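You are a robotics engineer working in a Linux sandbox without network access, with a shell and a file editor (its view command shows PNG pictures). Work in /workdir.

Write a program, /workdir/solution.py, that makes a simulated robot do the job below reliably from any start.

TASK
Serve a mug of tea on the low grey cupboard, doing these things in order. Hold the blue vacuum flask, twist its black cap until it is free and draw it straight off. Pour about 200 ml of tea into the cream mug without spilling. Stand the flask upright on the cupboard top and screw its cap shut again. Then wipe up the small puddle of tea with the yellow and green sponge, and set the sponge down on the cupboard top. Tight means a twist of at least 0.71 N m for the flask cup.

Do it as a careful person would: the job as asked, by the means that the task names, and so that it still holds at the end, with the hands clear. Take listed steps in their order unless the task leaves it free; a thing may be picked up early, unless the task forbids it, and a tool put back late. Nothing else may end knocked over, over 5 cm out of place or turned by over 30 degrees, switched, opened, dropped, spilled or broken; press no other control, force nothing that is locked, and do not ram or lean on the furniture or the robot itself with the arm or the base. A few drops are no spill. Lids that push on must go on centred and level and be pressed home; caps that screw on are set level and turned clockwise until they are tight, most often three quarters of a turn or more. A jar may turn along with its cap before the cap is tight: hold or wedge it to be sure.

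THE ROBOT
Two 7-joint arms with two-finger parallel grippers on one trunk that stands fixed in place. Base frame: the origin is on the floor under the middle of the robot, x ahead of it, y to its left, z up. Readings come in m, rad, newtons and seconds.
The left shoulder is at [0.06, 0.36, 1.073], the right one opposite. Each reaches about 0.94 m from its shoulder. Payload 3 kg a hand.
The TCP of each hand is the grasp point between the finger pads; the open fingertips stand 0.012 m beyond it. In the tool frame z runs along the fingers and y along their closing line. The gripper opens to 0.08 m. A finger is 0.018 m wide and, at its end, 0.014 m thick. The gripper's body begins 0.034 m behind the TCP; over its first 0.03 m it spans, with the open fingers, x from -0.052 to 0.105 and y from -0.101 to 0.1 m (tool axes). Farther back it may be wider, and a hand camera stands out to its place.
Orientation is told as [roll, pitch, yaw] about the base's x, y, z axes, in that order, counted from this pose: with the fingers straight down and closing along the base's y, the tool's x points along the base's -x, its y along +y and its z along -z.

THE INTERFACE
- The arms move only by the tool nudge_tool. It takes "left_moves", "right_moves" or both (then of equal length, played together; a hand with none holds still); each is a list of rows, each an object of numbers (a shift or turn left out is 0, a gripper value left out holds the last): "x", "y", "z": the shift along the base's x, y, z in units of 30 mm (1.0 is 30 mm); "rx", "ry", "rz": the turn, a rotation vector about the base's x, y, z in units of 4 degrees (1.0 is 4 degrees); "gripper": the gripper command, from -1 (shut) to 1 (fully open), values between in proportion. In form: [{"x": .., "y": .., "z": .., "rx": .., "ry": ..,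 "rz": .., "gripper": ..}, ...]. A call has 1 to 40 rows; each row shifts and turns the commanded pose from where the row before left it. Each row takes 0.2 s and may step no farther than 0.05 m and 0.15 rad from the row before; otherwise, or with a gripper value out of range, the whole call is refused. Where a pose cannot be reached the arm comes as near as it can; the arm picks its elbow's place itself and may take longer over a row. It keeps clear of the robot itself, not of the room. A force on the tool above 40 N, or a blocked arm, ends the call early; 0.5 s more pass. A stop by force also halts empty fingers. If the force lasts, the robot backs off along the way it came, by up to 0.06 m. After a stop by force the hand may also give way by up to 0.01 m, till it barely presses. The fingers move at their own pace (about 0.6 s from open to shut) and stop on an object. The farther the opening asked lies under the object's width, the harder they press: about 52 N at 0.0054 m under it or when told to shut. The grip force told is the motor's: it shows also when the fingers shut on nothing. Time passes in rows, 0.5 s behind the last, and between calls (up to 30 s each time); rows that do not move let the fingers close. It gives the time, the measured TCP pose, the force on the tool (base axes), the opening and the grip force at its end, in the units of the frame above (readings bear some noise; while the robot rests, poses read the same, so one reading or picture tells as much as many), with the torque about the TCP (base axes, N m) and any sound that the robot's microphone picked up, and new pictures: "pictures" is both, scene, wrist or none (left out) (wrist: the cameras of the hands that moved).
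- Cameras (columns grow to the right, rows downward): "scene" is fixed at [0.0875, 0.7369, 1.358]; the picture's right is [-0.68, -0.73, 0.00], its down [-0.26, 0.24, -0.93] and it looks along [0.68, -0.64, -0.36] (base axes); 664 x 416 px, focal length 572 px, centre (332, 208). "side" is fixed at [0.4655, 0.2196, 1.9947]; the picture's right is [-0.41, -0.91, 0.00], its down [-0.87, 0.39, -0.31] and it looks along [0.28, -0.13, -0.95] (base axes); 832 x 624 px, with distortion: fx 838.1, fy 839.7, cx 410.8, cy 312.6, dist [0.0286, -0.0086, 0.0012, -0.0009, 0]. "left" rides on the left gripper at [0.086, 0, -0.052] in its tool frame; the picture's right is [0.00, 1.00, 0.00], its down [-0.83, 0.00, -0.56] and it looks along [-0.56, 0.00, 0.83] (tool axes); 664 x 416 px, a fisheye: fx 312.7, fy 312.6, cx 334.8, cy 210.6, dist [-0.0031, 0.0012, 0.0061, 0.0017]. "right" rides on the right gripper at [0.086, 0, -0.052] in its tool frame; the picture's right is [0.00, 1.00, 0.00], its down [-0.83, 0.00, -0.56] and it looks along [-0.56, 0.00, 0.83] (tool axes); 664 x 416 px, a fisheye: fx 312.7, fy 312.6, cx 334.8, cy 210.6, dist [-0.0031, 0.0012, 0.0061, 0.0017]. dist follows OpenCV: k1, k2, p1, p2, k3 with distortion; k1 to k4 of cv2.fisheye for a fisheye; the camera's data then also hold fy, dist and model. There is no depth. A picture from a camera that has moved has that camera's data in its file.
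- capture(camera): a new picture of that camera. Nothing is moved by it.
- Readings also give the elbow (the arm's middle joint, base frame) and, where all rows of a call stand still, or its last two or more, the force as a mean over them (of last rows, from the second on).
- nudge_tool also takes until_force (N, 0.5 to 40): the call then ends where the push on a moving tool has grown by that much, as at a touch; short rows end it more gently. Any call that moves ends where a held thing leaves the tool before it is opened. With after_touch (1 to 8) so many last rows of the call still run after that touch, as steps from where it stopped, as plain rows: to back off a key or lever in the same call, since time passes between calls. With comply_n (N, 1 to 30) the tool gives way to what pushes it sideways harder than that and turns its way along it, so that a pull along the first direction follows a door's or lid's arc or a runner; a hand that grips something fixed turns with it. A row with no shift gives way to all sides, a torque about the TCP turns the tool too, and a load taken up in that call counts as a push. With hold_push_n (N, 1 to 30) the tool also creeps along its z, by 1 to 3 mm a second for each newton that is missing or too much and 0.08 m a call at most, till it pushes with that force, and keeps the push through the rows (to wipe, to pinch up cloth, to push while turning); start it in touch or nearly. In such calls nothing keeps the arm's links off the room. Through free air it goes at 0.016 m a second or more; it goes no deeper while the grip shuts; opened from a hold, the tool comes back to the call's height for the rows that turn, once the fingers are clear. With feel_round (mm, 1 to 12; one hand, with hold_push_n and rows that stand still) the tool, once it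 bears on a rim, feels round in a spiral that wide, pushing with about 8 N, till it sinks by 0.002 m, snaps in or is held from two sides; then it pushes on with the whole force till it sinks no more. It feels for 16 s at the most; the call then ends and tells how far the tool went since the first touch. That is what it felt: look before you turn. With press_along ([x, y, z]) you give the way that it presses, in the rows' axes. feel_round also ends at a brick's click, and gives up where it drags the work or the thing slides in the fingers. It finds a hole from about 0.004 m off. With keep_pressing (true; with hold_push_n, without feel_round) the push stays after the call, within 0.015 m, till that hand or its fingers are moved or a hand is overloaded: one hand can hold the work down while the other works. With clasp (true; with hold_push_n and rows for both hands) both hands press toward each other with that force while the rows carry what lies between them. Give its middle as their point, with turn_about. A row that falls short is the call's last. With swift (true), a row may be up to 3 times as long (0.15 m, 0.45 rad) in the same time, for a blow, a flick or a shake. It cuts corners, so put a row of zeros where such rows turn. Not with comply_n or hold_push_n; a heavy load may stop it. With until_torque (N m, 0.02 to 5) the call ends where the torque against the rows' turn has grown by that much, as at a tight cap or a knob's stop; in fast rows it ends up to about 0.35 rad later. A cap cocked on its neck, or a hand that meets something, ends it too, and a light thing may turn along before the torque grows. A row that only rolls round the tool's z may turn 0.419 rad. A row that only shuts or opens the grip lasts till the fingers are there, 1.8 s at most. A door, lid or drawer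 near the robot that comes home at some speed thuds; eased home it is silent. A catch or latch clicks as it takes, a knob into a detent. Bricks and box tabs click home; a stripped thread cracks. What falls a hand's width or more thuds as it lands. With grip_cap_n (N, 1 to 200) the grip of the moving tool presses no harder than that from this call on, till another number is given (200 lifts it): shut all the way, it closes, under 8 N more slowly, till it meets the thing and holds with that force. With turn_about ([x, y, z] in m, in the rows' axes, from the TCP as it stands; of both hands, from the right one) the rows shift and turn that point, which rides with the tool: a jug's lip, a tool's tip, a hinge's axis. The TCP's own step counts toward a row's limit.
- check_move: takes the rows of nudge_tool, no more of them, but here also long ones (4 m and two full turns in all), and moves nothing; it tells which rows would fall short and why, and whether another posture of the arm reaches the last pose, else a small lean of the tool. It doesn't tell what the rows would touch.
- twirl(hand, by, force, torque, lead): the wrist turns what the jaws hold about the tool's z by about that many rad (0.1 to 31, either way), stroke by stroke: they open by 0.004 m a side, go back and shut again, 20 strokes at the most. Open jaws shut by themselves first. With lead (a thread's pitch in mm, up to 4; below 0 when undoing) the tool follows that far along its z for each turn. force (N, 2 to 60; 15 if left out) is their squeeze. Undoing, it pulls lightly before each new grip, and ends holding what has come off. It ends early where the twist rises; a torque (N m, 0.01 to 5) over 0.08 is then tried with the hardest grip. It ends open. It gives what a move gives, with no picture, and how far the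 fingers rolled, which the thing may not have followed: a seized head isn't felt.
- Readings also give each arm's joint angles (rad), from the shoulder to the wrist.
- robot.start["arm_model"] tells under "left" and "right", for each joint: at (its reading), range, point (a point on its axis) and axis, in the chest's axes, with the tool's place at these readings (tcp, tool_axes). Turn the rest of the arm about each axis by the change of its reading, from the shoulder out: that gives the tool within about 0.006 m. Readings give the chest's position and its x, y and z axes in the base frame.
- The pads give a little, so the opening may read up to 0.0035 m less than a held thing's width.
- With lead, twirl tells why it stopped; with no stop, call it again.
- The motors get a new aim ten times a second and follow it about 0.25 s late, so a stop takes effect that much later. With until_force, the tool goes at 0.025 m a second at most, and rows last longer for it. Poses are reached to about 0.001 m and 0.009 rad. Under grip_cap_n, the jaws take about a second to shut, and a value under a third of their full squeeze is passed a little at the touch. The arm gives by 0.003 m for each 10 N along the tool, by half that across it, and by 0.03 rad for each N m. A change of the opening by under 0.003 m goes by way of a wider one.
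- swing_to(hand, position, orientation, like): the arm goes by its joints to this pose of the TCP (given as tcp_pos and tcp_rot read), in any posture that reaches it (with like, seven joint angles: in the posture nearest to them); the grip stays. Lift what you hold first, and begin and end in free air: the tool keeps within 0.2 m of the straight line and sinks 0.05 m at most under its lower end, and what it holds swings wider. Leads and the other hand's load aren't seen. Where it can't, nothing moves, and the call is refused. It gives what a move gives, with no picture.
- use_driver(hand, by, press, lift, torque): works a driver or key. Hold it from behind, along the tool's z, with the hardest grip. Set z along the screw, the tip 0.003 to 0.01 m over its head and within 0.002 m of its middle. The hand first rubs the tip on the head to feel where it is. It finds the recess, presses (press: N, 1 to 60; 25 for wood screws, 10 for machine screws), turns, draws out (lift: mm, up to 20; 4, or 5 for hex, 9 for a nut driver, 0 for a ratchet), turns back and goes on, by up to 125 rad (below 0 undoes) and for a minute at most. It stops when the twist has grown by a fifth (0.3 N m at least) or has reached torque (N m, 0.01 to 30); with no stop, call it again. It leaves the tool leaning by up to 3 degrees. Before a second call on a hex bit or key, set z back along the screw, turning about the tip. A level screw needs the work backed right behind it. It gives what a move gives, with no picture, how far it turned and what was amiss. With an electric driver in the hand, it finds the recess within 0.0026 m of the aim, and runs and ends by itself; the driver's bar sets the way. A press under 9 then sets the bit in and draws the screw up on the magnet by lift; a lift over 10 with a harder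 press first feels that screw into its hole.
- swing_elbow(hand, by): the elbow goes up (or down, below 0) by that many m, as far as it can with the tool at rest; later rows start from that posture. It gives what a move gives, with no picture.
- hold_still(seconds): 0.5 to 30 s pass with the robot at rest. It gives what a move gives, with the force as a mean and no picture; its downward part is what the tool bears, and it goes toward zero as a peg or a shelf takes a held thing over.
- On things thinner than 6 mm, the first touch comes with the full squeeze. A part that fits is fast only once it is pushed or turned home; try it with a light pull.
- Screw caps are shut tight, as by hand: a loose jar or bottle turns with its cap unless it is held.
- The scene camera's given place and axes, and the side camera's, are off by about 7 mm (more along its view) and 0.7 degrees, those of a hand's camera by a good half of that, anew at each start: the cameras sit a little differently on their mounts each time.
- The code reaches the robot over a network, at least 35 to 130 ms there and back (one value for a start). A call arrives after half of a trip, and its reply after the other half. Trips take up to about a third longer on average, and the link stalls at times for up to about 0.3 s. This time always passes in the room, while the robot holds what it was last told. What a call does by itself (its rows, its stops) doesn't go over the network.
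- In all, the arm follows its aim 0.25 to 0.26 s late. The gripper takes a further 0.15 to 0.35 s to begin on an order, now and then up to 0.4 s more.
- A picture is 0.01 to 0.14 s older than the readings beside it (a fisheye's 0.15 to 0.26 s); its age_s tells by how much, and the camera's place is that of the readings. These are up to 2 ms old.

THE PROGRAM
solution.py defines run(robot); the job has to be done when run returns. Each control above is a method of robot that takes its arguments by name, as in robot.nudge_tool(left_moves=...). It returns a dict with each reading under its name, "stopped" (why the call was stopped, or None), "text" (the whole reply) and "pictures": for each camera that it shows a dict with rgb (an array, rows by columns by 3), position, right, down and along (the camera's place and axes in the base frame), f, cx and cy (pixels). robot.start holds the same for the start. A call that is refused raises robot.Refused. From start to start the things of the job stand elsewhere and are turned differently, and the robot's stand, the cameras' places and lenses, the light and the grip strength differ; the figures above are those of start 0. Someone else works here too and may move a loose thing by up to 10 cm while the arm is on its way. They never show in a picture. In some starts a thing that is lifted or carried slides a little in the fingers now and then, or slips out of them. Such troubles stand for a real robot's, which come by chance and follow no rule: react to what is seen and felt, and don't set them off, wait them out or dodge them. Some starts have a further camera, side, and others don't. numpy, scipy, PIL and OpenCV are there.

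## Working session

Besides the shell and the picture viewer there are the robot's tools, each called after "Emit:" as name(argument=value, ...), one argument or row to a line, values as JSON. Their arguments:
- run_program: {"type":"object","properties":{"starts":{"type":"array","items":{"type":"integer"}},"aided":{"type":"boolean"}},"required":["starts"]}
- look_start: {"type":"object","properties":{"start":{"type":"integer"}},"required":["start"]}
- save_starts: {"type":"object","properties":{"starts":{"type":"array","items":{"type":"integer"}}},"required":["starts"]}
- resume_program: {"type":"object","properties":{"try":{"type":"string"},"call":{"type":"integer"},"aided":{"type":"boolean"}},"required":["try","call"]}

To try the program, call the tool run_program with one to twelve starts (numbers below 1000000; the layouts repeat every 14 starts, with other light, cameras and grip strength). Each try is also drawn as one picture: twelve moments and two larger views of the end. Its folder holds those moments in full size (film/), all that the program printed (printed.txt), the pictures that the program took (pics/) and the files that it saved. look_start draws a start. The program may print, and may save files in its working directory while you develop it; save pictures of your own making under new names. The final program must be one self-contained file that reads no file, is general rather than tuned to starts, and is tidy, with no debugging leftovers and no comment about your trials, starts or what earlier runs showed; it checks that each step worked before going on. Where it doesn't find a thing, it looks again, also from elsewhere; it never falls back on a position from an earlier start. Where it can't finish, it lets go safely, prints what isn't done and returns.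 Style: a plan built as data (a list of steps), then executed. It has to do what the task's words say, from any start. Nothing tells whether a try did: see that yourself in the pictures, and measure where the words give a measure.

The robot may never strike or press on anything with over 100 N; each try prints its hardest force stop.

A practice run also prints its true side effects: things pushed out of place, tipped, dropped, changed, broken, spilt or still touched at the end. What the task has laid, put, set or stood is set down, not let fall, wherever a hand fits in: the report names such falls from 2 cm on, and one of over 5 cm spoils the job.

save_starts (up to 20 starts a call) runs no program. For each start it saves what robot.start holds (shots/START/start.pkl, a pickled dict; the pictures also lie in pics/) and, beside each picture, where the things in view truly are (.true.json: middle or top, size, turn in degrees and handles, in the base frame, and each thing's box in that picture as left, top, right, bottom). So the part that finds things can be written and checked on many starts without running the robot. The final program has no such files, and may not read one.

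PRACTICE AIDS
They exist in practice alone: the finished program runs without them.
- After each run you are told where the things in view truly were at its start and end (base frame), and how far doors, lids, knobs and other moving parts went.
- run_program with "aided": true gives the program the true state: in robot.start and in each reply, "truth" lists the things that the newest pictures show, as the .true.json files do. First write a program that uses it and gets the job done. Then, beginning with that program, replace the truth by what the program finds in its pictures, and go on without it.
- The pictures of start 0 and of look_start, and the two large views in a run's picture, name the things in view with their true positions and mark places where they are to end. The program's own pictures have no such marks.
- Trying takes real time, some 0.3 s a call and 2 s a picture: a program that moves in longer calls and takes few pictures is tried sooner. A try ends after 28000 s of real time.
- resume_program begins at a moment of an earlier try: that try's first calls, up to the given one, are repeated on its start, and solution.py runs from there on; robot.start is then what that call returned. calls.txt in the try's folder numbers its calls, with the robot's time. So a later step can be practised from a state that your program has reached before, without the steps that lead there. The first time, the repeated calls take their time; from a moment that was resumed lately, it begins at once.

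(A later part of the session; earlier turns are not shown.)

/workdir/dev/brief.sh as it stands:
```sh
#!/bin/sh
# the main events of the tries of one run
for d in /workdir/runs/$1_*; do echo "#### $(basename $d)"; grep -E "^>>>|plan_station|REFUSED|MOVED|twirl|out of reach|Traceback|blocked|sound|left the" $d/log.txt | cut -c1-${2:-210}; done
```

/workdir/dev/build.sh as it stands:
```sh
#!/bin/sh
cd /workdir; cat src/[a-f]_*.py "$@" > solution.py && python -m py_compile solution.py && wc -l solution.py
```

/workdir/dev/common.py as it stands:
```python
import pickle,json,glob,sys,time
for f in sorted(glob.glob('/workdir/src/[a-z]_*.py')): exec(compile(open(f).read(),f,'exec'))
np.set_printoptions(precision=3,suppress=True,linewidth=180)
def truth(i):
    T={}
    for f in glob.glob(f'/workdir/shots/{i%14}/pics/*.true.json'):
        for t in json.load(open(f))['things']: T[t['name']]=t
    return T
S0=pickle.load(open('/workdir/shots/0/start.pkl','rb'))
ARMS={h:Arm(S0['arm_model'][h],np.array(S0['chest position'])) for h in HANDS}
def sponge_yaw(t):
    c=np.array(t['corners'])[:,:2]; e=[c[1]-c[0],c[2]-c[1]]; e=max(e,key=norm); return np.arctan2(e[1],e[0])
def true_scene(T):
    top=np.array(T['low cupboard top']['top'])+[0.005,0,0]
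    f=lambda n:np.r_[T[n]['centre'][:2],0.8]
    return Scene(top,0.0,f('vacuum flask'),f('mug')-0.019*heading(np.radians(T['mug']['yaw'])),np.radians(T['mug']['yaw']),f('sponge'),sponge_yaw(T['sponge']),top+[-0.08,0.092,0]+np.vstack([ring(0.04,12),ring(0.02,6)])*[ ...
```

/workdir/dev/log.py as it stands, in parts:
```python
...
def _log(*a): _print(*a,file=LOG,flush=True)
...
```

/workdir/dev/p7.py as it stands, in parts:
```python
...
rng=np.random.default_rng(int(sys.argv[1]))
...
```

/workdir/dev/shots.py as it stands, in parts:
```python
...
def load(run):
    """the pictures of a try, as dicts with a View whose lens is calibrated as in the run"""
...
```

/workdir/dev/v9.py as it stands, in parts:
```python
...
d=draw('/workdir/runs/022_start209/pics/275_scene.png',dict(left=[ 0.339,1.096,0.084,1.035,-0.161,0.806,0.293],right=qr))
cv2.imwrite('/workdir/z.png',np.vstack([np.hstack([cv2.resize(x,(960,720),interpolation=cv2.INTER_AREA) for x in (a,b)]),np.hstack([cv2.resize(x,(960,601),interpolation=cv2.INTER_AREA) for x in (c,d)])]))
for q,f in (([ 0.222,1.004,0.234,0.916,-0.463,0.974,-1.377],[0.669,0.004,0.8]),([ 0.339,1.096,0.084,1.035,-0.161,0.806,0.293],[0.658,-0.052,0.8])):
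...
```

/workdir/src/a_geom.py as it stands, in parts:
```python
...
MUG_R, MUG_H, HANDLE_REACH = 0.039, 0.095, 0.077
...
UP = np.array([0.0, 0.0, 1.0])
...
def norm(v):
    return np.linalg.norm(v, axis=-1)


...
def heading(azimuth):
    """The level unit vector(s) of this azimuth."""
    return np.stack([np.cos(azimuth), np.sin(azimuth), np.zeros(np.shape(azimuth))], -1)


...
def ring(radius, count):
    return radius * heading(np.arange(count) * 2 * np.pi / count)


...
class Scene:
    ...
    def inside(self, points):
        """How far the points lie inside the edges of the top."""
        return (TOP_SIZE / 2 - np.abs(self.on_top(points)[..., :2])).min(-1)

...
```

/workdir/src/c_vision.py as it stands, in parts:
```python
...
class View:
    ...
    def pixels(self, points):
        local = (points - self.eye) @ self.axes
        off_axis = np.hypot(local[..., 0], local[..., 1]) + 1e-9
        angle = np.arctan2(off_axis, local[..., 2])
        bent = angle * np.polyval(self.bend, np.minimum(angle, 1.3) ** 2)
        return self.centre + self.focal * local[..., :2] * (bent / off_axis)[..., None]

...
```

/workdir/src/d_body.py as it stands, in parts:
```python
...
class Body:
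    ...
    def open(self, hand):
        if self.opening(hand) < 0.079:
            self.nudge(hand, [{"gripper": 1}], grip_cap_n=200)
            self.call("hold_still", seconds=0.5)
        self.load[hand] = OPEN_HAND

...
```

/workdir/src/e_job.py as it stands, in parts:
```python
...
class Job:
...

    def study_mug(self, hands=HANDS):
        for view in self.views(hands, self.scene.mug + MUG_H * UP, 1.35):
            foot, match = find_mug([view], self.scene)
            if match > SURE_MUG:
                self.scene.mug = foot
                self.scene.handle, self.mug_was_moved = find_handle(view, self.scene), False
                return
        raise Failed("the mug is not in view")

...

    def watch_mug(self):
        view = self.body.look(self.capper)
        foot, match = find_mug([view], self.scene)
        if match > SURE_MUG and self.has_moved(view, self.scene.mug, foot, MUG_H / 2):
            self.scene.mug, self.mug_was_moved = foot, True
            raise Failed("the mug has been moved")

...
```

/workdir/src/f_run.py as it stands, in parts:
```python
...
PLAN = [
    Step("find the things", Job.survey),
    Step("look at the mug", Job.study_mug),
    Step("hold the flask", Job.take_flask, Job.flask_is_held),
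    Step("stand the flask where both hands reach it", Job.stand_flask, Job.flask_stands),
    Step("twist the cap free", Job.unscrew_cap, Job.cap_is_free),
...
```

```bash
cd /workdir/dev; (python p7.py 2 8 0 1 2 3 4 5 6 > o1.txt 2>&1) & python p7.py 2 8 7 8 9 10 11 12 13 > o2.txt 2>&1; wait; cat o1.txt o2.txt
cat > shift.py <<'EOF'

# ---- harness: put the program's own estimates off, as if a thing had been moved since it was seen
def _shifted(before,name,by):
    step=next(s for s in PLAN if s.what==before); act=step.action; done=[]
    def a(job):
        if not done:
            done.append(1); rng=np.random.default_rng(int(1e5*abs(job.scene.mug[0]))); sc=job.scene
            for _ in range(200):
                new=getattr(sc,name)+by*heading(rng.uniform(0,7))
                others=[getattr(sc,n) for n in ('flask','mug','sponge') if n!=name]+[sc.puddle.mean(0)]
                if sc.inside(new)>0.05 and min(norm(new-o) for o in others)>0.125: break
            _log('SHIFTED',name,getattr(sc,name),new); setattr(sc,name,new)
        act(job)
    step.action=a
_shifted('hold the flask','flask',0.08); _shifted('bring the flask to the mug','mug',0.08); _shifted('take the sponge','sponge',0.07)
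EOF
cd ..; dev/build.sh dev/log.py dev/shift.py
```

```text
0 l(0.71,-0.25)4.5 l(0.72,-0.25)5.0 l(0.72,-0.25)4.8 l(0.72,-0.25)4.6 l(0.72,-0.25)4.6 l(0.75,-0.23)5.7 l(0.71,-0.25)4.7 l(0.76,-0.17)4.7 4s
1 r(0.64,-0.08)4.0 r(0.64,-0.10)4.3 r(0.64,-0.10)4.2 r(0.65,-0.10)4.2 r(0.64,-0.10)4.3 r(0.65,-0.10)4.4 r(0.64,-0.08)4.5 r(0.64,-0.08)4.4 3s
2 r(0.64,-0.10)3.7 r(0.64,-0.10)3.8 r(0.64,-0.13)3.6 r(0.64,-0.09)3.7 r(0.64,-0.10)3.7 r(0.64,-0.10)3.7 r(0.64,-0.10)3.7 r(0.65,-0.10)3.8 3s
3 r(0.64,-0.05)4.7 r(0.64,-0.10)4.5 r(0.64,-0.10)4.7 r(0.65,-0.10)4.8 r(0.65,-0.08)4.3 r(0.65,-0.10)4.6 r(0.64,-0.09)4.6 r(0.64,-0.10)4.6 3s
4 r(0.69,-0.05)3.4 r(0.69,-0.01)3.6 r(0.69,-0.05)3.5 r(0.70,-0.00)3.6 r(0.69,-0.03)3.5 r(0.69,-0.05)3.4 r(0.69,-0.05)3.5 r(0.69,-0.05)3.5 3s
5 r(0.64,-0.07)7.5 r(0.66,0.28)7.6 r(0.67,0.28)7.6 r(0.64,0.28)7.9 r(0.64,-0.08)8.1 r(0.65,-0.08)7.6 r(0.64,0.27)7.9 r(0.69,0.28)7.6 4s
6 l(0.63,-0.13)1.9 l(0.63,-0.13)1.9 l(0.63,-0.13)1.9 l(0.63,-0.13)1.9 l(0.63,-0.13)1.9 l(0.63,-0.13)1.8 l(0.63,-0.13)1.9 l(0.63,-0.13)1.9 3s
7 r(0.64,-0.07)2.0 r(0.63,-0.07)1.8 r(0.63,-0.07)2.2 r(0.63,-0.07)1.9 r(0.64,-0.08)1.9 r(0.63,-0.07)1.8 r(0.63,-0.07)1.9 r(0.63,-0.08)1.8 3s
8 l(0.77,-0.13)7.1 l(0.77,-0.12)7.5 l(0.74,-0.08)6.8 l(0.75,-0.10)6.7 l(0.74,-0.08)6.8 l(0.75,-0.08)7.1 l(0.77,-0.10)6.8 l(0.76,-0.11)7.5 3s
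9 l(0.72,0.00)5.5 l(0.72,-0.00)5.5 l(0.71,-0.00)5.6 l(0.71,0.01)5.7 l(0.72,-0.00)5.7 l(0.71,-0.00)5.4 l(0.72,0.00)5.4 l(0.72,0.00)5.5 3s
10 r(0.64,-0.05)3.6 r(0.65,-0.00)3.3 r(0.65,-0.00)3.5 r(0.65,-0.01)3.5 r(0.65,-0.05)3.5 r(0.65,-0.05)3.5 r(0.64,-0.04)3.5 r(0.64,-0.03)3.5 3s
11 l(0.73,-0.12)2.4 l(0.73,-0.12)2.5 l(0.73,-0.12)2.4 l(0.73,-0.12)2.4 l(0.73,-0.11)2.5 l(0.73,-0.11)2.6 l(0.73,-0.11)2.5 l(0.73,-0.12)2.6 3s
12 r(0.64,0.01)3.0 r(0.64,0.00)3.0 r(0.64,-0.05)3.0 r(0.65,-0.02)2.9 r(0.64,-0.05)3.0 r(0.65,-0.03)2.9 r(0.64,-0.03)3.0 r(0.64,-0.05)3.0 3s
13 r(0.64,-0.10)5.7 r(0.64,-0.10)5.6 r(0.64,-0.10)5.5 r(0.65,-0.10)5.6 r(0.65,-0.10)5.4 r(0.64,-0.12)5.3 r(0.64,-0.08)5.2 r(0.64,-0.08)5.6 3s
1897 solution.py
```

Emit:
run_program(
  starts=[241,243,246,251,238,244],
  aided=true,
)

```text
start 241: the program ran to its end; ended at 549 s after 249 calls; force stops 0; side effects: none; picture: runs/023_start241/film.png
truly, at the start (base frame, m): vacuum flask middle [0.722, -0.004, 0.926], turned 50.0 degrees; mug middle [0.957, -0.1, 0.847], turned -76.0 degrees; low cupboard top top [0.795, 0.1, 0.8], turned -90.0 degrees; sponge middle [0.876, 0.096, 0.816]; flask cup middle [0.722, -0.004, 1.032], turned 50.0 degrees
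truly, at the end (base frame, m): vacuum flask middle [0.645, -0.102, 0.926], turned 47.0 degrees; mug middle [0.957, -0.1, 0.847], turned -76.0 degrees; low cupboard top top [0.795, 0.1, 0.8], turned -90.0 degrees; sponge middle [0.825, 0.11, 0.816]; flask cup middle [0.645, -0.102, 1.032], turned 46.0 degrees
truly, parts that move: left low cupboard door turns from 0 (shut) to 108 (open) degrees: 0 at the start, 0 to 0 on the way, 0 at the end
could not hold the flask: it has been moved
could not bring the flask to the mug: the mug has been moved
192 ml of tea are in the mug
could not take the sponge: there is no way to take it and wipe
done
END calls 249 sim 548s real 1583s

start 243: the program ran to its end; ended at 249 s after 157 calls; force stops 0; side effects: sponge was laid on the spill, not wiped over it; picture: runs/023_start243/film.png
truly, at the start (base frame, m): vacuum flask middle [0.821, -0.056, 0.926], turned -50.0 degrees; mug middle [0.702, -0.196, 0.847], turned 153.0 degrees; low cupboard top top [0.795, 0.0, 0.8], turned -90.0 degrees; sponge middle [0.919, 0.152, 0.816]; flask cup middle [0.821, -0.056, 1.032], turned -50.0 degrees
truly, at the end (base frame, m): vacuum flask middle [0.645, -0.061, 0.926], turned -75.0 degrees; mug middle [0.702, -0.196, 0.847], turned 153.0 degrees; low cupboard top top [0.795, 0.0, 0.8], turned -90.0 degrees; sponge middle [0.919, 0.152, 0.816]; flask cup middle [0.645, -0.061, 1.036], turned -77.0 degrees
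could not hold the flask: it has been moved
could not bring the flask to the mug: the mug has been moved
could not bring the flask to the mug: the mug is not in view
could not bring the flask to the mug: the mug is not in view
could not bring the flask to the mug: the mug is not in view
could not bring the flask to the mug: the mug is not in view
not done: bring the flask to the mug; pour the tea; stand the flask upright; set the cap on; screw the cap shut; let go of the cap; let go of the flask; look at the puddle; look for the sponge; take the sponge; wipe the puddle; set the sponge down; see that the sponge lies on the top; leave the top dry; draw the hands back
END calls 157 sim 248s real 479s

start 246: the program ran to its end; ended at 589 s after 252 calls; force stops 0; side effects: none; picture: runs/023_start246/film.png
truly, at the start (base frame, m): vacuum flask middle [0.83, -0.071, 0.926], turned -105.0 degrees; mug middle [0.638, -0.139, 0.847], turned 87.0 degrees; low cupboard top top [0.795, 0.1, 0.8], turned -90.0 degrees; sponge middle [0.925, 0.165, 0.816]; flask cup middle [0.83, -0.071, 1.032], turned -105.0 degrees
truly, at the end (base frame, m): vacuum flask middle [0.763, -0.121, 0.926], turned -131.0 degrees; mug middle [0.638, -0.139, 0.847], turned 87.0 degrees; low cupboard top top [0.795, 0.1, 0.8], turned -90.0 degrees; sponge middle [0.862, 0.184, 0.816]; flask cup middle [0.763, -0.121, 1.032], turned 138.0 degrees
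truly, parts that move: left low cupboard door turns from 0 (shut) to 108 (open) degrees: 0 at the start, 0 to 0 on the way, 0 at the end
could not hold the flask: it has been moved
could not bring the flask to the mug: the mug has been moved
214 ml of tea are in the mug
could not take the sponge: it has been moved
done
END calls 252 sim 589s real 1936s

start 251: the program ran to its end; ended at 599 s after 260 calls; force stops 0; side effects: none; picture: runs/023_start251/film.png
truly, at the start (base frame, m): vacuum flask middle [0.82, -0.175, 0.926], turned -33.0 degrees; mug middle [0.816, -0.29, 0.847], turned -172.0 degrees; low cupboard top top [0.795, 0.05, 0.8], turned -90.0 degrees; sponge middle [0.82, 0.057, 0.816]; flask cup middle [0.82, -0.175, 1.032], turned -33.0 degrees
truly, at the end (base frame, m): vacuum flask middle [0.648, -0.103, 0.926], turned -3.0 degrees; mug middle [0.816, -0.29, 0.847], turned -172.0 degrees; low cupboard top top [0.795, 0.05, 0.8], turned -90.0 degrees; sponge middle [0.822, 0.06, 0.816]; flask cup middle [0.648, -0.103, 1.032], turned -3.0 degrees
truly, parts that move: left low cupboard door turns from 0 (shut) to 108 (open) degrees: 0 at the start, 0 to 0 on the way, 0 at the end
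could not hold the flask: it has been moved
could not bring the flask to the mug: the mug has been moved
185 ml of tea are in the mug
could not take the sponge: it has been moved
done
END calls 260 sim 599s real 1647s

start 238: the program ran to its end; ended at 987 s after 368 calls; force stops 0; side effects: mug was pushed out of place; sponge was laid on the spill, not wiped over it; picture: runs/023_start238/film.png
truly, at the start (base frame, m): vacuum flask middle [0.82, -0.085, 0.926], turned 119.0 degrees; mug middle [0.688, -0.036, 0.847], turned 110.0 degrees; low cupboard top top [0.845, 0.05, 0.8], turned -90.0 degrees; sponge middle [0.827, 0.352, 0.816]; flask cup middle [0.82, -0.085, 1.032], turned 119.0 degrees
truly, at the end (base frame, m): vacuum flask middle [0.768, -0.242, 0.926], turned 136.0 degrees; mug middle [0.657, 0.094, 0.847], turned 95.0 degrees; low cupboard top top [0.845, 0.05, 0.8], turned -90.0 degrees; sponge middle [0.827, 0.352, 0.816]; flask cup middle [0.768, -0.242, 1.036], turned 36.0 degrees
could not hold the flask: it has been moved
1 ml of tea are in the mug
could not pour the tea: the check says no
6 ml of tea are in the mug
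could not pour the tea: the check says no
could not pour the tea: the flask has slipped or met something
could not pour the tea: the flask has slipped or met something
111 ml of tea are in the mug
could not pour the tea: the check says no
not done: pour the tea; stand the flask upright; set the cap on; screw the cap shut; let go of the cap; let go of the flask; look at the puddle; look for the sponge; take the sponge; wipe the puddle; set the sponge down; see that the sponge lies on the top; leave the top dry; draw the hands back
END calls 368 sim 987s real 2131s

start 244: the program ran to its end; ended at 514 s after 230 calls; force stops 0; side effects: none; picture: runs/023_start244/film.png
truly, at the start (base frame, m): vacuum flask middle [0.632, -0.128, 0.926], turned -24.0 degrees; mug middle [0.786, -0.085, 0.847], turned -147.0 degrees; low cupboard top top [0.795, 0.1, 0.8], turned -90.0 degrees; sponge middle [0.77, 0.338, 0.816]; flask cup middle [0.632, -0.128, 1.032], turned -24.0 degrees
truly, at the end (base frame, m): vacuum flask middle [0.631, -0.122, 0.926], turned -28.0 degrees; mug middle [0.786, -0.085, 0.847], turned -147.0 degrees; low cupboard top top [0.795, 0.1, 0.8], turned -90.0 degrees; sponge middle [0.768, 0.308, 0.816]; flask cup middle [0.631, -0.122, 1.032], turned -115.0 degrees
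truly, parts that move: left low cupboard door turns from 0 (shut) to 108 (open) degrees: 0 at the start, 0 to 0 on the way, 0 at the end
could not hold the flask: it has been moved
could not bring the flask to the mug: the mug has been moved
194 ml of tea are in the mug
could not take the sponge: it has been moved
done
END calls 230 sim 514s real 1554s
```

```bash
cd /workdir; ls runs | tail -7; dev/brief.sh 023 170; grep -h SHIFTED runs/023*/log.txt
```

```text
022_start209
023_start238
023_start241
023_start243
023_start244
023_start246
023_start251
#### 023_start238
    plan_station right grasp az 60 spot [0.694 0.279 0.806] az 75 cost 36.0 1.2s
>>> could not hold the flask: it has been moved
    plan_station left grasp az -75 spot [ 0.767 -0.246  0.806] az -60 cost 5.4 3.2s
101 172s guide_flask nudge l [ 0.717 -0.143  0.982] j-2.5 w73.0 F[-0.7  0.5 -7.5] Tz0.0 vacuum @[34  1  4] t0 MOVED mug [ 0.688 -0.036  0.847]->[ 0.678 -0.009  0.847]
105 180s guide_flask nudge l [ 0.671 -0.049  0.979] j-2.4 w73.0 F[ 0.6 -0.4 -6.8] Tz0.01 vacuum @[35  0  4] t0 MOVED mug [ 0.678 -0.009  0.847]->[0.664 0.089 0.847]
112 189s guide_flask nudge l [ 0.682 -0.048  0.98 ] j-1.6 w73.0 F[-0.6 -0.5 -7. ] Tz0.03 vacuum @[34  0  4] t47 MOVED mug [0.664 0.09  0.848]->[0.662 0.092 0.847]
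>>> 1 ml of tea are in the mug
>>> could not pour the tea: the check says no
>>> 6 ml of tea are in the mug
>>> could not pour the tea: the check says no
>>> could not pour the tea: the flask has slipped or met something
>>> could not pour the tea: the flask has slipped or met something
>>> 111 ml of tea are in the mug
>>> could not pour the tea: the check says no
>>> not done: pour the tea; stand the flask upright; set the cap on; screw the cap shut; let go of the cap; let go of the flask; look at the puddle; look for the sponge; 
#### 023_start241
    plan_station right grasp az 90 spot [ 0.656 -0.05   0.801] az 90 cost 3.7 3.6s
>>> could not hold the flask: it has been moved
    plan_station right grasp az 90 spot [ 0.646 -0.099  0.801] az 90 cost 4.6 2.7s
>>> could not bring the flask to the mug: the mug has been moved
>>> 192 ml of tea are in the mug
173 395s set_flask_do nudge r [ 0.645 -0.104  0.97 ] j-2.5 w80.1 F[-0.02 -0.04 -2.43] Tz-0.01 MOVED vacuum flask [ 0.645 -0.099  0.927]->[ 0.641 -0.098  0.927]
175 398s close_on_fla nudge r [ 0.646 -0.141  0.963] j-2.5 w80.1 F[ 0.2 -0.6 -0.5] Tz-0.02 MOVED vacuum flask [ 0.641 -0.098  0.927]->[ 0.643 -0.101  0.926]
188 442s screw_cap_sh twirl l [ 0.642 -0.102  1.042] j-2.0 w80.0 F[-0.15 -0.05  0.08] Tz0.02 fingers rolled: 5.794 strokes: 4 stopped: the twist at the wrist rose to the 
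201 458s release_flas nudge r [ 0.642 -0.105  0.964] j-2.5 w80.1 F[-0.62 -0.06 -0.26] Tz-0.01 MOVED vacuum flask [ 0.642 -0.102  0.927]->[ 0.645 -0.102  0.926]
>>> could not take the sponge: there is no way to take it and wipe
>>> done
#### 023_start243
    plan_station right grasp az 60 spot [ 0.642 -0.063  0.806] az 75 cost 8.1 1.4s
>>> could not hold the flask: it has been moved
    plan_station right grasp az 90 spot [ 0.642 -0.063  0.806] az 60 cost 8.0 2.5s
>>> could not bring the flask to the mug: the mug has been moved
>>> could not bring the flask to the mug: the mug is not in view
>>> could not bring the flask to the mug: the mug is not in view
>>> could not bring the flask to the mug: the mug is not in view
>>> could not bring the flask to the mug: the mug is not in view
>>> not done: bring the flask to the mug; pour the tea; stand the flask upright; set the cap on; screw the cap shut; let go of the cap; let go of the flask; look at the p
#### 023_start244
    plan_station left grasp az -90 spot [ 0.658 -0.206  0.794] az -90 cost 2.4 2.6s
>>> could not hold the flask: it has been moved
    plan_station left grasp az -90 spot [ 0.629 -0.121  0.794] az -90 cost 1.9 2.2s
>>> could not bring the flask to the mug: the mug has been moved
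>>> 194 ml of tea are in the mug
154 348s set_flask_do nudge l [ 0.632 -0.123  0.962] j-2.5 w79.9 F[-0.14  0.19 -2.3 ] Tz-0.01 MOVED vacuum flask [ 0.633 -0.127  0.927]->[ 0.629 -0.127  0.927]
156 351s close_on_fla nudge l [ 0.632 -0.083  0.961] j-2.5 w79.9 F[0.1 1.2 0.4] Tz0.0 MOVED vacuum flask [ 0.629 -0.127  0.927]->[ 0.629 -0.123  0.926]
173 413s screw_cap_sh twirl r [ 0.627 -0.124  1.04 ] j-1.0 w79.8 F[ 0.04 -0.37  0.25] Tz0.03 fingers rolled: 5.847 strokes: 5 stopped: the twist at the wrist rose to the 
184 426s release_flas nudge l [ 0.628 -0.118  0.963] j-2.5 w79.6 F[-0.25 -0.22  0.25] Tz0.0 MOVED vacuum flask [ 0.628 -0.122  0.927]->[ 0.631 -0.122  0.927]
>>> could not take the sponge: it has been moved
>>> done
#### 023_start246
    plan_station left grasp az -75 spot [ 0.748 -0.056  0.805] az -75 cost 5.6 2.0s
>>> could not hold the flask: it has been moved
    plan_station left grasp az -60 spot [ 0.767 -0.124  0.805] az -75 cost 6.9 2.1s
>>> could not bring the flask to the mug: the mug has been moved
>>> 214 ml of tea are in the mug
191 477s screw_cap_sh twirl r [ 0.766 -0.124  1.042] j-1.0 w80.2 F[ 0.24 -0.11 -0.05] Tz0.01 fingers rolled: 6.004 strokes: 5 stopped: the twist at the wrist rose to the 
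203 492s release_flas nudge l [ 0.766 -0.121  0.965] j-2.4 w80.0 F[ 0.06 -0.21  0.09] Tz-0.04 MOVED vacuum flask [ 0.767 -0.124  0.926]->[ 0.763 -0.124  0.926]
205 496s release_flas nudge l [ 0.75  -0.059  0.964] j-2.4 w80.0 F[-0.5 -0.5  0.2] Tz0.01 MOVED vacuum flask [ 0.763 -0.124  0.926]->[ 0.763 -0.121  0.926]
>>> could not take the sponge: it has been moved
>>> done
#### 023_start251
    plan_station right grasp az 45 spot [ 0.649 -0.099  0.806] az 60 cost 5.5 1.6s
>>> could not hold the flask: it has been moved
    plan_station right grasp az 45 spot [ 0.649 -0.099  0.806] az 75 cost 5.4 2.1s
60 97s set_flask_do nudge r [ 0.648 -0.102  0.966] j-2.6 w80.1 F[ 0.07 -0.56 -1.2 ] Tz0.02 MOVED vacuum flask [ 0.649 -0.1    0.927]->[ 0.645 -0.099  0.926]
>>> could not bring the flask to the mug: the mug has been moved
>>> 185 ml of tea are in the mug
182 434s set_flask_do nudge r [ 0.645 -0.103  0.966] j-2.6 w79.9 F[ 0.29  0.02 -1.22] Tz-0.02 MOVED vacuum flask [ 0.646 -0.099  0.927]->[ 0.65  -0.101  0.926]
199 487s screw_cap_sh twirl l [ 0.647 -0.103  1.043] j-2.0 w79.8 F[-0.29 -0.12 -0.07] Tz0.0 fingers rolled: 5.777 strokes: 4 stopped: the twist at the wrist rose to the t
>>> could not take the sponge: it has been moved
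>>> done
SHIFTED flask [ 0.815 -0.086  0.806] [ 0.895 -0.084  0.806]
SHIFTED mug [ 0.693 -0.053  0.797] [ 0.773 -0.051  0.797]
SHIFTED flask [ 0.72  -0.003  0.801] [ 0.656 -0.05   0.801]
SHIFTED mug [ 0.954 -0.084  0.799] [ 0.89  -0.131  0.799]
SHIFTED sponge [0.874 0.096 0.799] [0.938 0.068 0.799]
SHIFTED flask [ 0.818 -0.053  0.806] [ 0.881 -0.101  0.806]
SHIFTED mug [ 0.716 -0.201  0.799] [ 0.78  -0.25   0.799]
SHIFTED flask [ 0.629 -0.131  0.794] [ 0.658 -0.206  0.794]
SHIFTED mug [ 0.798 -0.072  0.797] [ 0.74  -0.017  0.797]
SHIFTED sponge [0.767 0.338 0.797] [0.807 0.281 0.797]
SHIFTED flask [ 0.826 -0.073  0.805] [ 0.748 -0.056  0.805]
SHIFTED mug [ 0.634 -0.157  0.799] [ 0.649 -0.078  0.799]
SHIFTED sponge [0.923 0.165 0.799] [0.853 0.171 0.799]
SHIFTED flask [ 0.817 -0.176  0.806] [ 0.878 -0.125  0.806]
SHIFTED mug [ 0.832 -0.288  0.801] [ 0.894 -0.237  0.801]
SHIFTED sponge [0.819 0.058 0.801] [0.866 0.11  0.801]
```

```bash
cd /workdir; sed -n '/== bring the flask to the mug/,/== pour/p' runs/023_start238/log.txt | head -30 | sed -E 's/ [lr] \[[^]]*\] j[^ ]* w7[^@]*flask c@.*//' | cut -c1-150; echo; sed -n '/== bring the flask to the mug/,$p' runs/023_start243/log.txt | grep -v hold_ | head -30 | cut -c1-120; echo; grep -h "find_mug" runs/017_*/log.txt runs/020_*/log.txt | awk '{print $NF}' | sort -n | tr '\n' ' '; cat dev/shots.py
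```

```text
== bring the flask to the mug
96 162s take_viewpoi swing
97 164s take_viewpoi swing
    find_mug [0.703 0.029 0.797] err [ 9 82 -3] 0.40
100 167s carry_flask nudge l [ 0.766 -0.24   0.964] j-2.5 w73.0 F[ 0.3 -0.1 -7.4] Tz-0.03 vacuum @[35  0  4] t0
101 172s guide_flask nudge l [ 0.717 -0.143  0.982] j-2.5 w73.0 F[-0.7  0.5 -7.5] Tz0.0 vacuum @[34  1  4] t0 MOVED mug [ 0.688 -0.036  0.847]->[ 0.67
    find_mug [ 0.717 -0.011  0.797] err [32 16 -3] 0.53
105 180s guide_flask nudge l [ 0.671 -0.049  0.979] j-2.4 w73.0 F[ 0.6 -0.4 -6.8] Tz0.01 vacuum @[35  0  4] t0 MOVED mug [ 0.678 -0.009  0.847]->[0.66
    find_mug [0.667 0.094 0.797] err [-1 23 -3] 0.44
109 184s guide_flask nudge l [ 0.67  -0.048  0.984] j-2.4 w73.0 F[-0.3 -0.8 -6.5] Tz0.02 vacuum @[35  0  4] t1
== pour the tea
== bring the flask to the mug
128 286s guide_flask nudge l [ 0.766 -0.24   0.981] j-2.5 w73.0 F[-0.7 -0.5 -6.5] Tz0.01 vacuum @[35  0  3] t0
130 289s set_flask_do hold_
131 292s set_flask_do nudge l [ 0.767 -0.241  0.962] j-2.5 w73.0 F[ 0.8 -0.3 -4. ] Tz-0.05 vacuum @[35  0  4] t0 stopped in row 10 (left hand): the fo
132 293s set_flask_do hold_
133 294s set_flask_do nudge l [ 0.767 -0.241  0.962] j-2.5 w73.0 F[-0.4  0.1 -2.9] Tz-0.01 vacuum @[35  0  4] t0
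134 295s set_flask_do hold_
135 296s set_flask_do nudge l [ 0.766 -0.241  0.962] j-2.5 w73.0 F[-0.2 -0.7 -0.6] Tz0.0 vacuum @[34  0  4] t0
136 298s set_flask_do hold_
137 299s set_flask_do nudge l [ 0.767 -0.241  0.962] j-2.5 w79.9 F[ 0.18 -0.11 -0.73] Tz0.01
139 302s close_on_fla nudge l [ 0.746 -0.205  0.961] j-2.7 w79.9 F[ 0.5 -0.4  0.1] Tz0.02
    refine_flask [ 0.769 -0.243  0.797] err [ 1  1 -3] 0.58
142 306s close_on_fla nudge l [ 0.767 -0.241  0.961] j-2.5 w79.9 F[-0.2 -0.7 -0.6] Tz0.01
143 307s close_on_fla nudge l [ 0.767 -0.242  0.961] j-2.5 w72.9 F[ 0.72 -0.45  0.2 ] Tz0.03 vacuum @[34  0  3] t0
145 311s take_viewpoi swing
    find_mug [ 0.837 -0.26   0.797] err [ 173 -333   -3] 0.41
148 314s carry_flask nudge l [ 0.767 -0.241  0.965] j-2.5 w72.9 F[-0.3 -0.6 -6.5] Tz-0.02 vacuum @[35  0  3] t0
149 319s guide_flask nudge l [ 0.718 -0.145  0.984] j-2.5 w72.9 F[ 0.3 -0.6 -7.1] Tz-0.02 vacuum @[35  0  3] t0
    find_mug [ 0.72  -0.013  0.797] err [ 56 -86  -3] 0.55

== bring the flask to the mug
102 171s take_viewpoi swing l [ 0.682 -0.034  1.178] j0.3 w73.0 F[ 0.2 -0.5 -0.6] Tz-0.05 flask c@[-1  0 10] t21 y-45.0
103 173s take_viewpoi swing l [0.713 0.005 1.259] j-1.1 w73.0 F[0.2 1.  0.2] Tz0.03 flask c@[-1  0  9] t41 y-123.0
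104 174s take_viewpoi swing l [0.713 0.006 1.159] j-1.2 w73.0 F[ 0.6  0.2 -0.2] Tz0.0 flask c@[-1  0  9] t41 y-124.0
    find_mug [ 0.717 -0.205  0.799] err [-2  0 -1] 0.76
>>> could not bring the flask to the mug: the mug has been moved
== bring the flask to the mug
107 178s take_viewpoi swing l [ 0.669 -0.02   1.216] j-0.9 w73.0 F[ 0.  -0.1 -1.4] Tz-0.02 flask c@[-1  0  9] t26 y-120.
    find_mug [ 0.637 -0.204  0.799] err [-82   0  -1] 0.39
110 181s take_viewpoi swing l [0.622 0.164 1.238] j-1.4 w73.0 F[-0.8  0.1 -0.1] Tz-0.04 flask c@[-1  0 10] t41 y-124.0
    find_mug [ 0.605 -0.363  0.799] err [-114 -158   -1] 0.38
113 185s take_viewpoi swing l [ 0.572 -0.081  1.216] j0.0 w73.0 F[-0.3  0.  -0.1] Tz-0.01 flask c@[0 0 9] t27 y-85.0
    find_mug [ 0.672 -0.176  0.799] err [-47  28  -1] 0.49
>>> could not bring the flask to the mug: the mug is not in view
== bring the flask to the mug
116 189s take_viewpoi swing l [ 0.669 -0.021  1.216] j-0.9 w73.0 F[-0.4 -0.7  0.1] Tz0.01 flask c@[-1  0  9] t27 y-119.0
    find_mug [ 0.716 -0.203  0.799] err [-3  2 -1] 0.41
119 192s take_viewpoi swing l [ 0.572 -0.08   1.216] j0.0 w73.0 F[ 0.   0.3 -0.4] Tz0.0 flask c@[0 0 9] t26 y-85.0
    find_mug [ 0.673 -0.175  0.799] err [-46  30  -1] 0.48
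122 197s take_viewpoi swing l [0.622 0.163 1.238] j-1.4 w73.0 F[-0.5 -0.1 -1.1] Tz0.01 flask c@[0 0 9] t41 y-123.0
    find_mug [ 0.603 -0.359  0.799] err [-116 -154   -1] 0.39
>>> could not bring the flask to the mug: the mug is not in view
== bring the flask to the mug
125 200s take_viewpoi swing l [ 0.669 -0.02   1.216] j-0.9 w73.0 F[1.  0.  0.4] Tz-0.03 flask c@[-1  0  9] t26 y-119.0
    find_mug [ 0.715 -0.202  0.799] err [-4  3 -1] 0.41
128 204s take_viewpoi swing l [0.623 0.163 1.238] j-1.4 w73.0 F[-0.7 -0.7 -1.3] Tz0.0 flask c@[ 0  0 10] t40 y-124.0
    find_mug [ 0.716 -0.204  0.799] err [-3  1 -1] 0.38
131 208s take_viewpoi swing l [ 0.572 -0.081  1.216] j0.0 w73.0 F[-0.3  0.7 -0.7] Tz0.0 flask c@[0 0 9] t27 y-85.0
    find_mug [ 0.672 -0.174  0.799] err [-47  31  -1] 0.48
>>> could not bring the flask to the mug: the mug is not in view

0.32 0.38 0.39 0.40 0.40 0.45 0.46 0.48 0.49 0.49 0.50 0.51 0.51 0.56 0.59 0.60 0.60 0.61 0.62 0.63 0.65 0.66 0.66 0.71 0.72 0.76 0.76 0.78 0.78 0.79 0.79 0.79 0.80 0.80 0.82 0.82 0.82 0.83 0.84 0.84 0.85 0.85 0.86 0.86 0.87 0.87 0.87 0.88 0.89 0.89 0.89 0.89 0.91 0.91 0.91 0.91 0.91 0.92 0.92 0.92 0.93 0.93 0.95 0.95 0.95 0.96 0.96 0.97 0.97 0.97 0.97 0.98 0.98 0.99 1.00 1.00 1.00 1.00 1.00 1.01 1.01 1.01 1.02 1.02 1.03 1.04 1.04 1.04 1.05 1.05 1.07 1.08 1.08 1.08 1.08 1.08 1.10 1.10 1.12 1.15 1.17 1.17 1.19 1.19 1.29 1.29 1.32 1.32 1.35 exec(open('/workdir/dev/common.py').read())
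def load(run):
    """the pictures of a try, as dicts with a View whose lens is calibrated as in the run"""
    P=pickle.load(open(f'/workdir/runs/{run}/shots.pkl','rb')); lenses={h:Lens() for h in HANDS}
    for p in P:
        p['pic']['rgb']=cv2.imdecode(p['png'],1); h=p['cam']; v=p['view']=View(p['pic'],lenses[h]); st=p['state']
        p['pose']=np.array(st[h+'_tcp_pos']),Rotation.from_euler('xyz',st[h+'_tcp_rot']).as_matrix()@FINGERS_DOWN
        if not v.lens.known and st[h+'_grip_width']>0.079: calibrate(v,*p['pose'])
    sc,_=find_scene([p['view'] for p in P[:2]])
    return P,sc
def save(name,ims,scale=1):
    im=np.hstack([i if i.ndim==3 else np.repeat((i*255).astype(np.uint8)[...,None],3,2) for i in ims])
    cv2.imwrite('/workdir/'+name,cv2.resize(im[...,::-1],None,fx=scale,fy=scale,interpolation=cv2.INTER_CUBIC))
```

```bash
cd /workdir/dev; cat > q8.py <<'EOF'
exec(open('shots.py').read())
ims=[]
for run,ns in (('023_start238',3),('023_start243',3)):
    P,sc=load(run); k=0
    for p in P:
        if p['who'] in('watch_mug','study_mug','<genexpr>') and p['n']>80 and k<ns:
            k+=1; im=p['pic']['rgb'].copy(); t=p['truth']['mug']; c=np.r_[t['centre'][:2],0.8]-0.019*heading(np.radians(t['yaw']))
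            for px in p['view'].pixels(c+MUG_H*UP+ring(MUG_R,16)): cv2.circle(im,tuple(px.astype(int).tolist()),1,(255,0,0),-1)
            cv2.putText(im,f"{run} {p['n']}",(5,20),0,0.6,(255,255,0),1); ims.append(im)
cv2.imwrite('/workdir/z.png',np.vstack([np.hstack(ims[:3]),np.hstack(ims[3:6])])[...,::-1])
EOF
python q8.py
```

```text
(no output)
```

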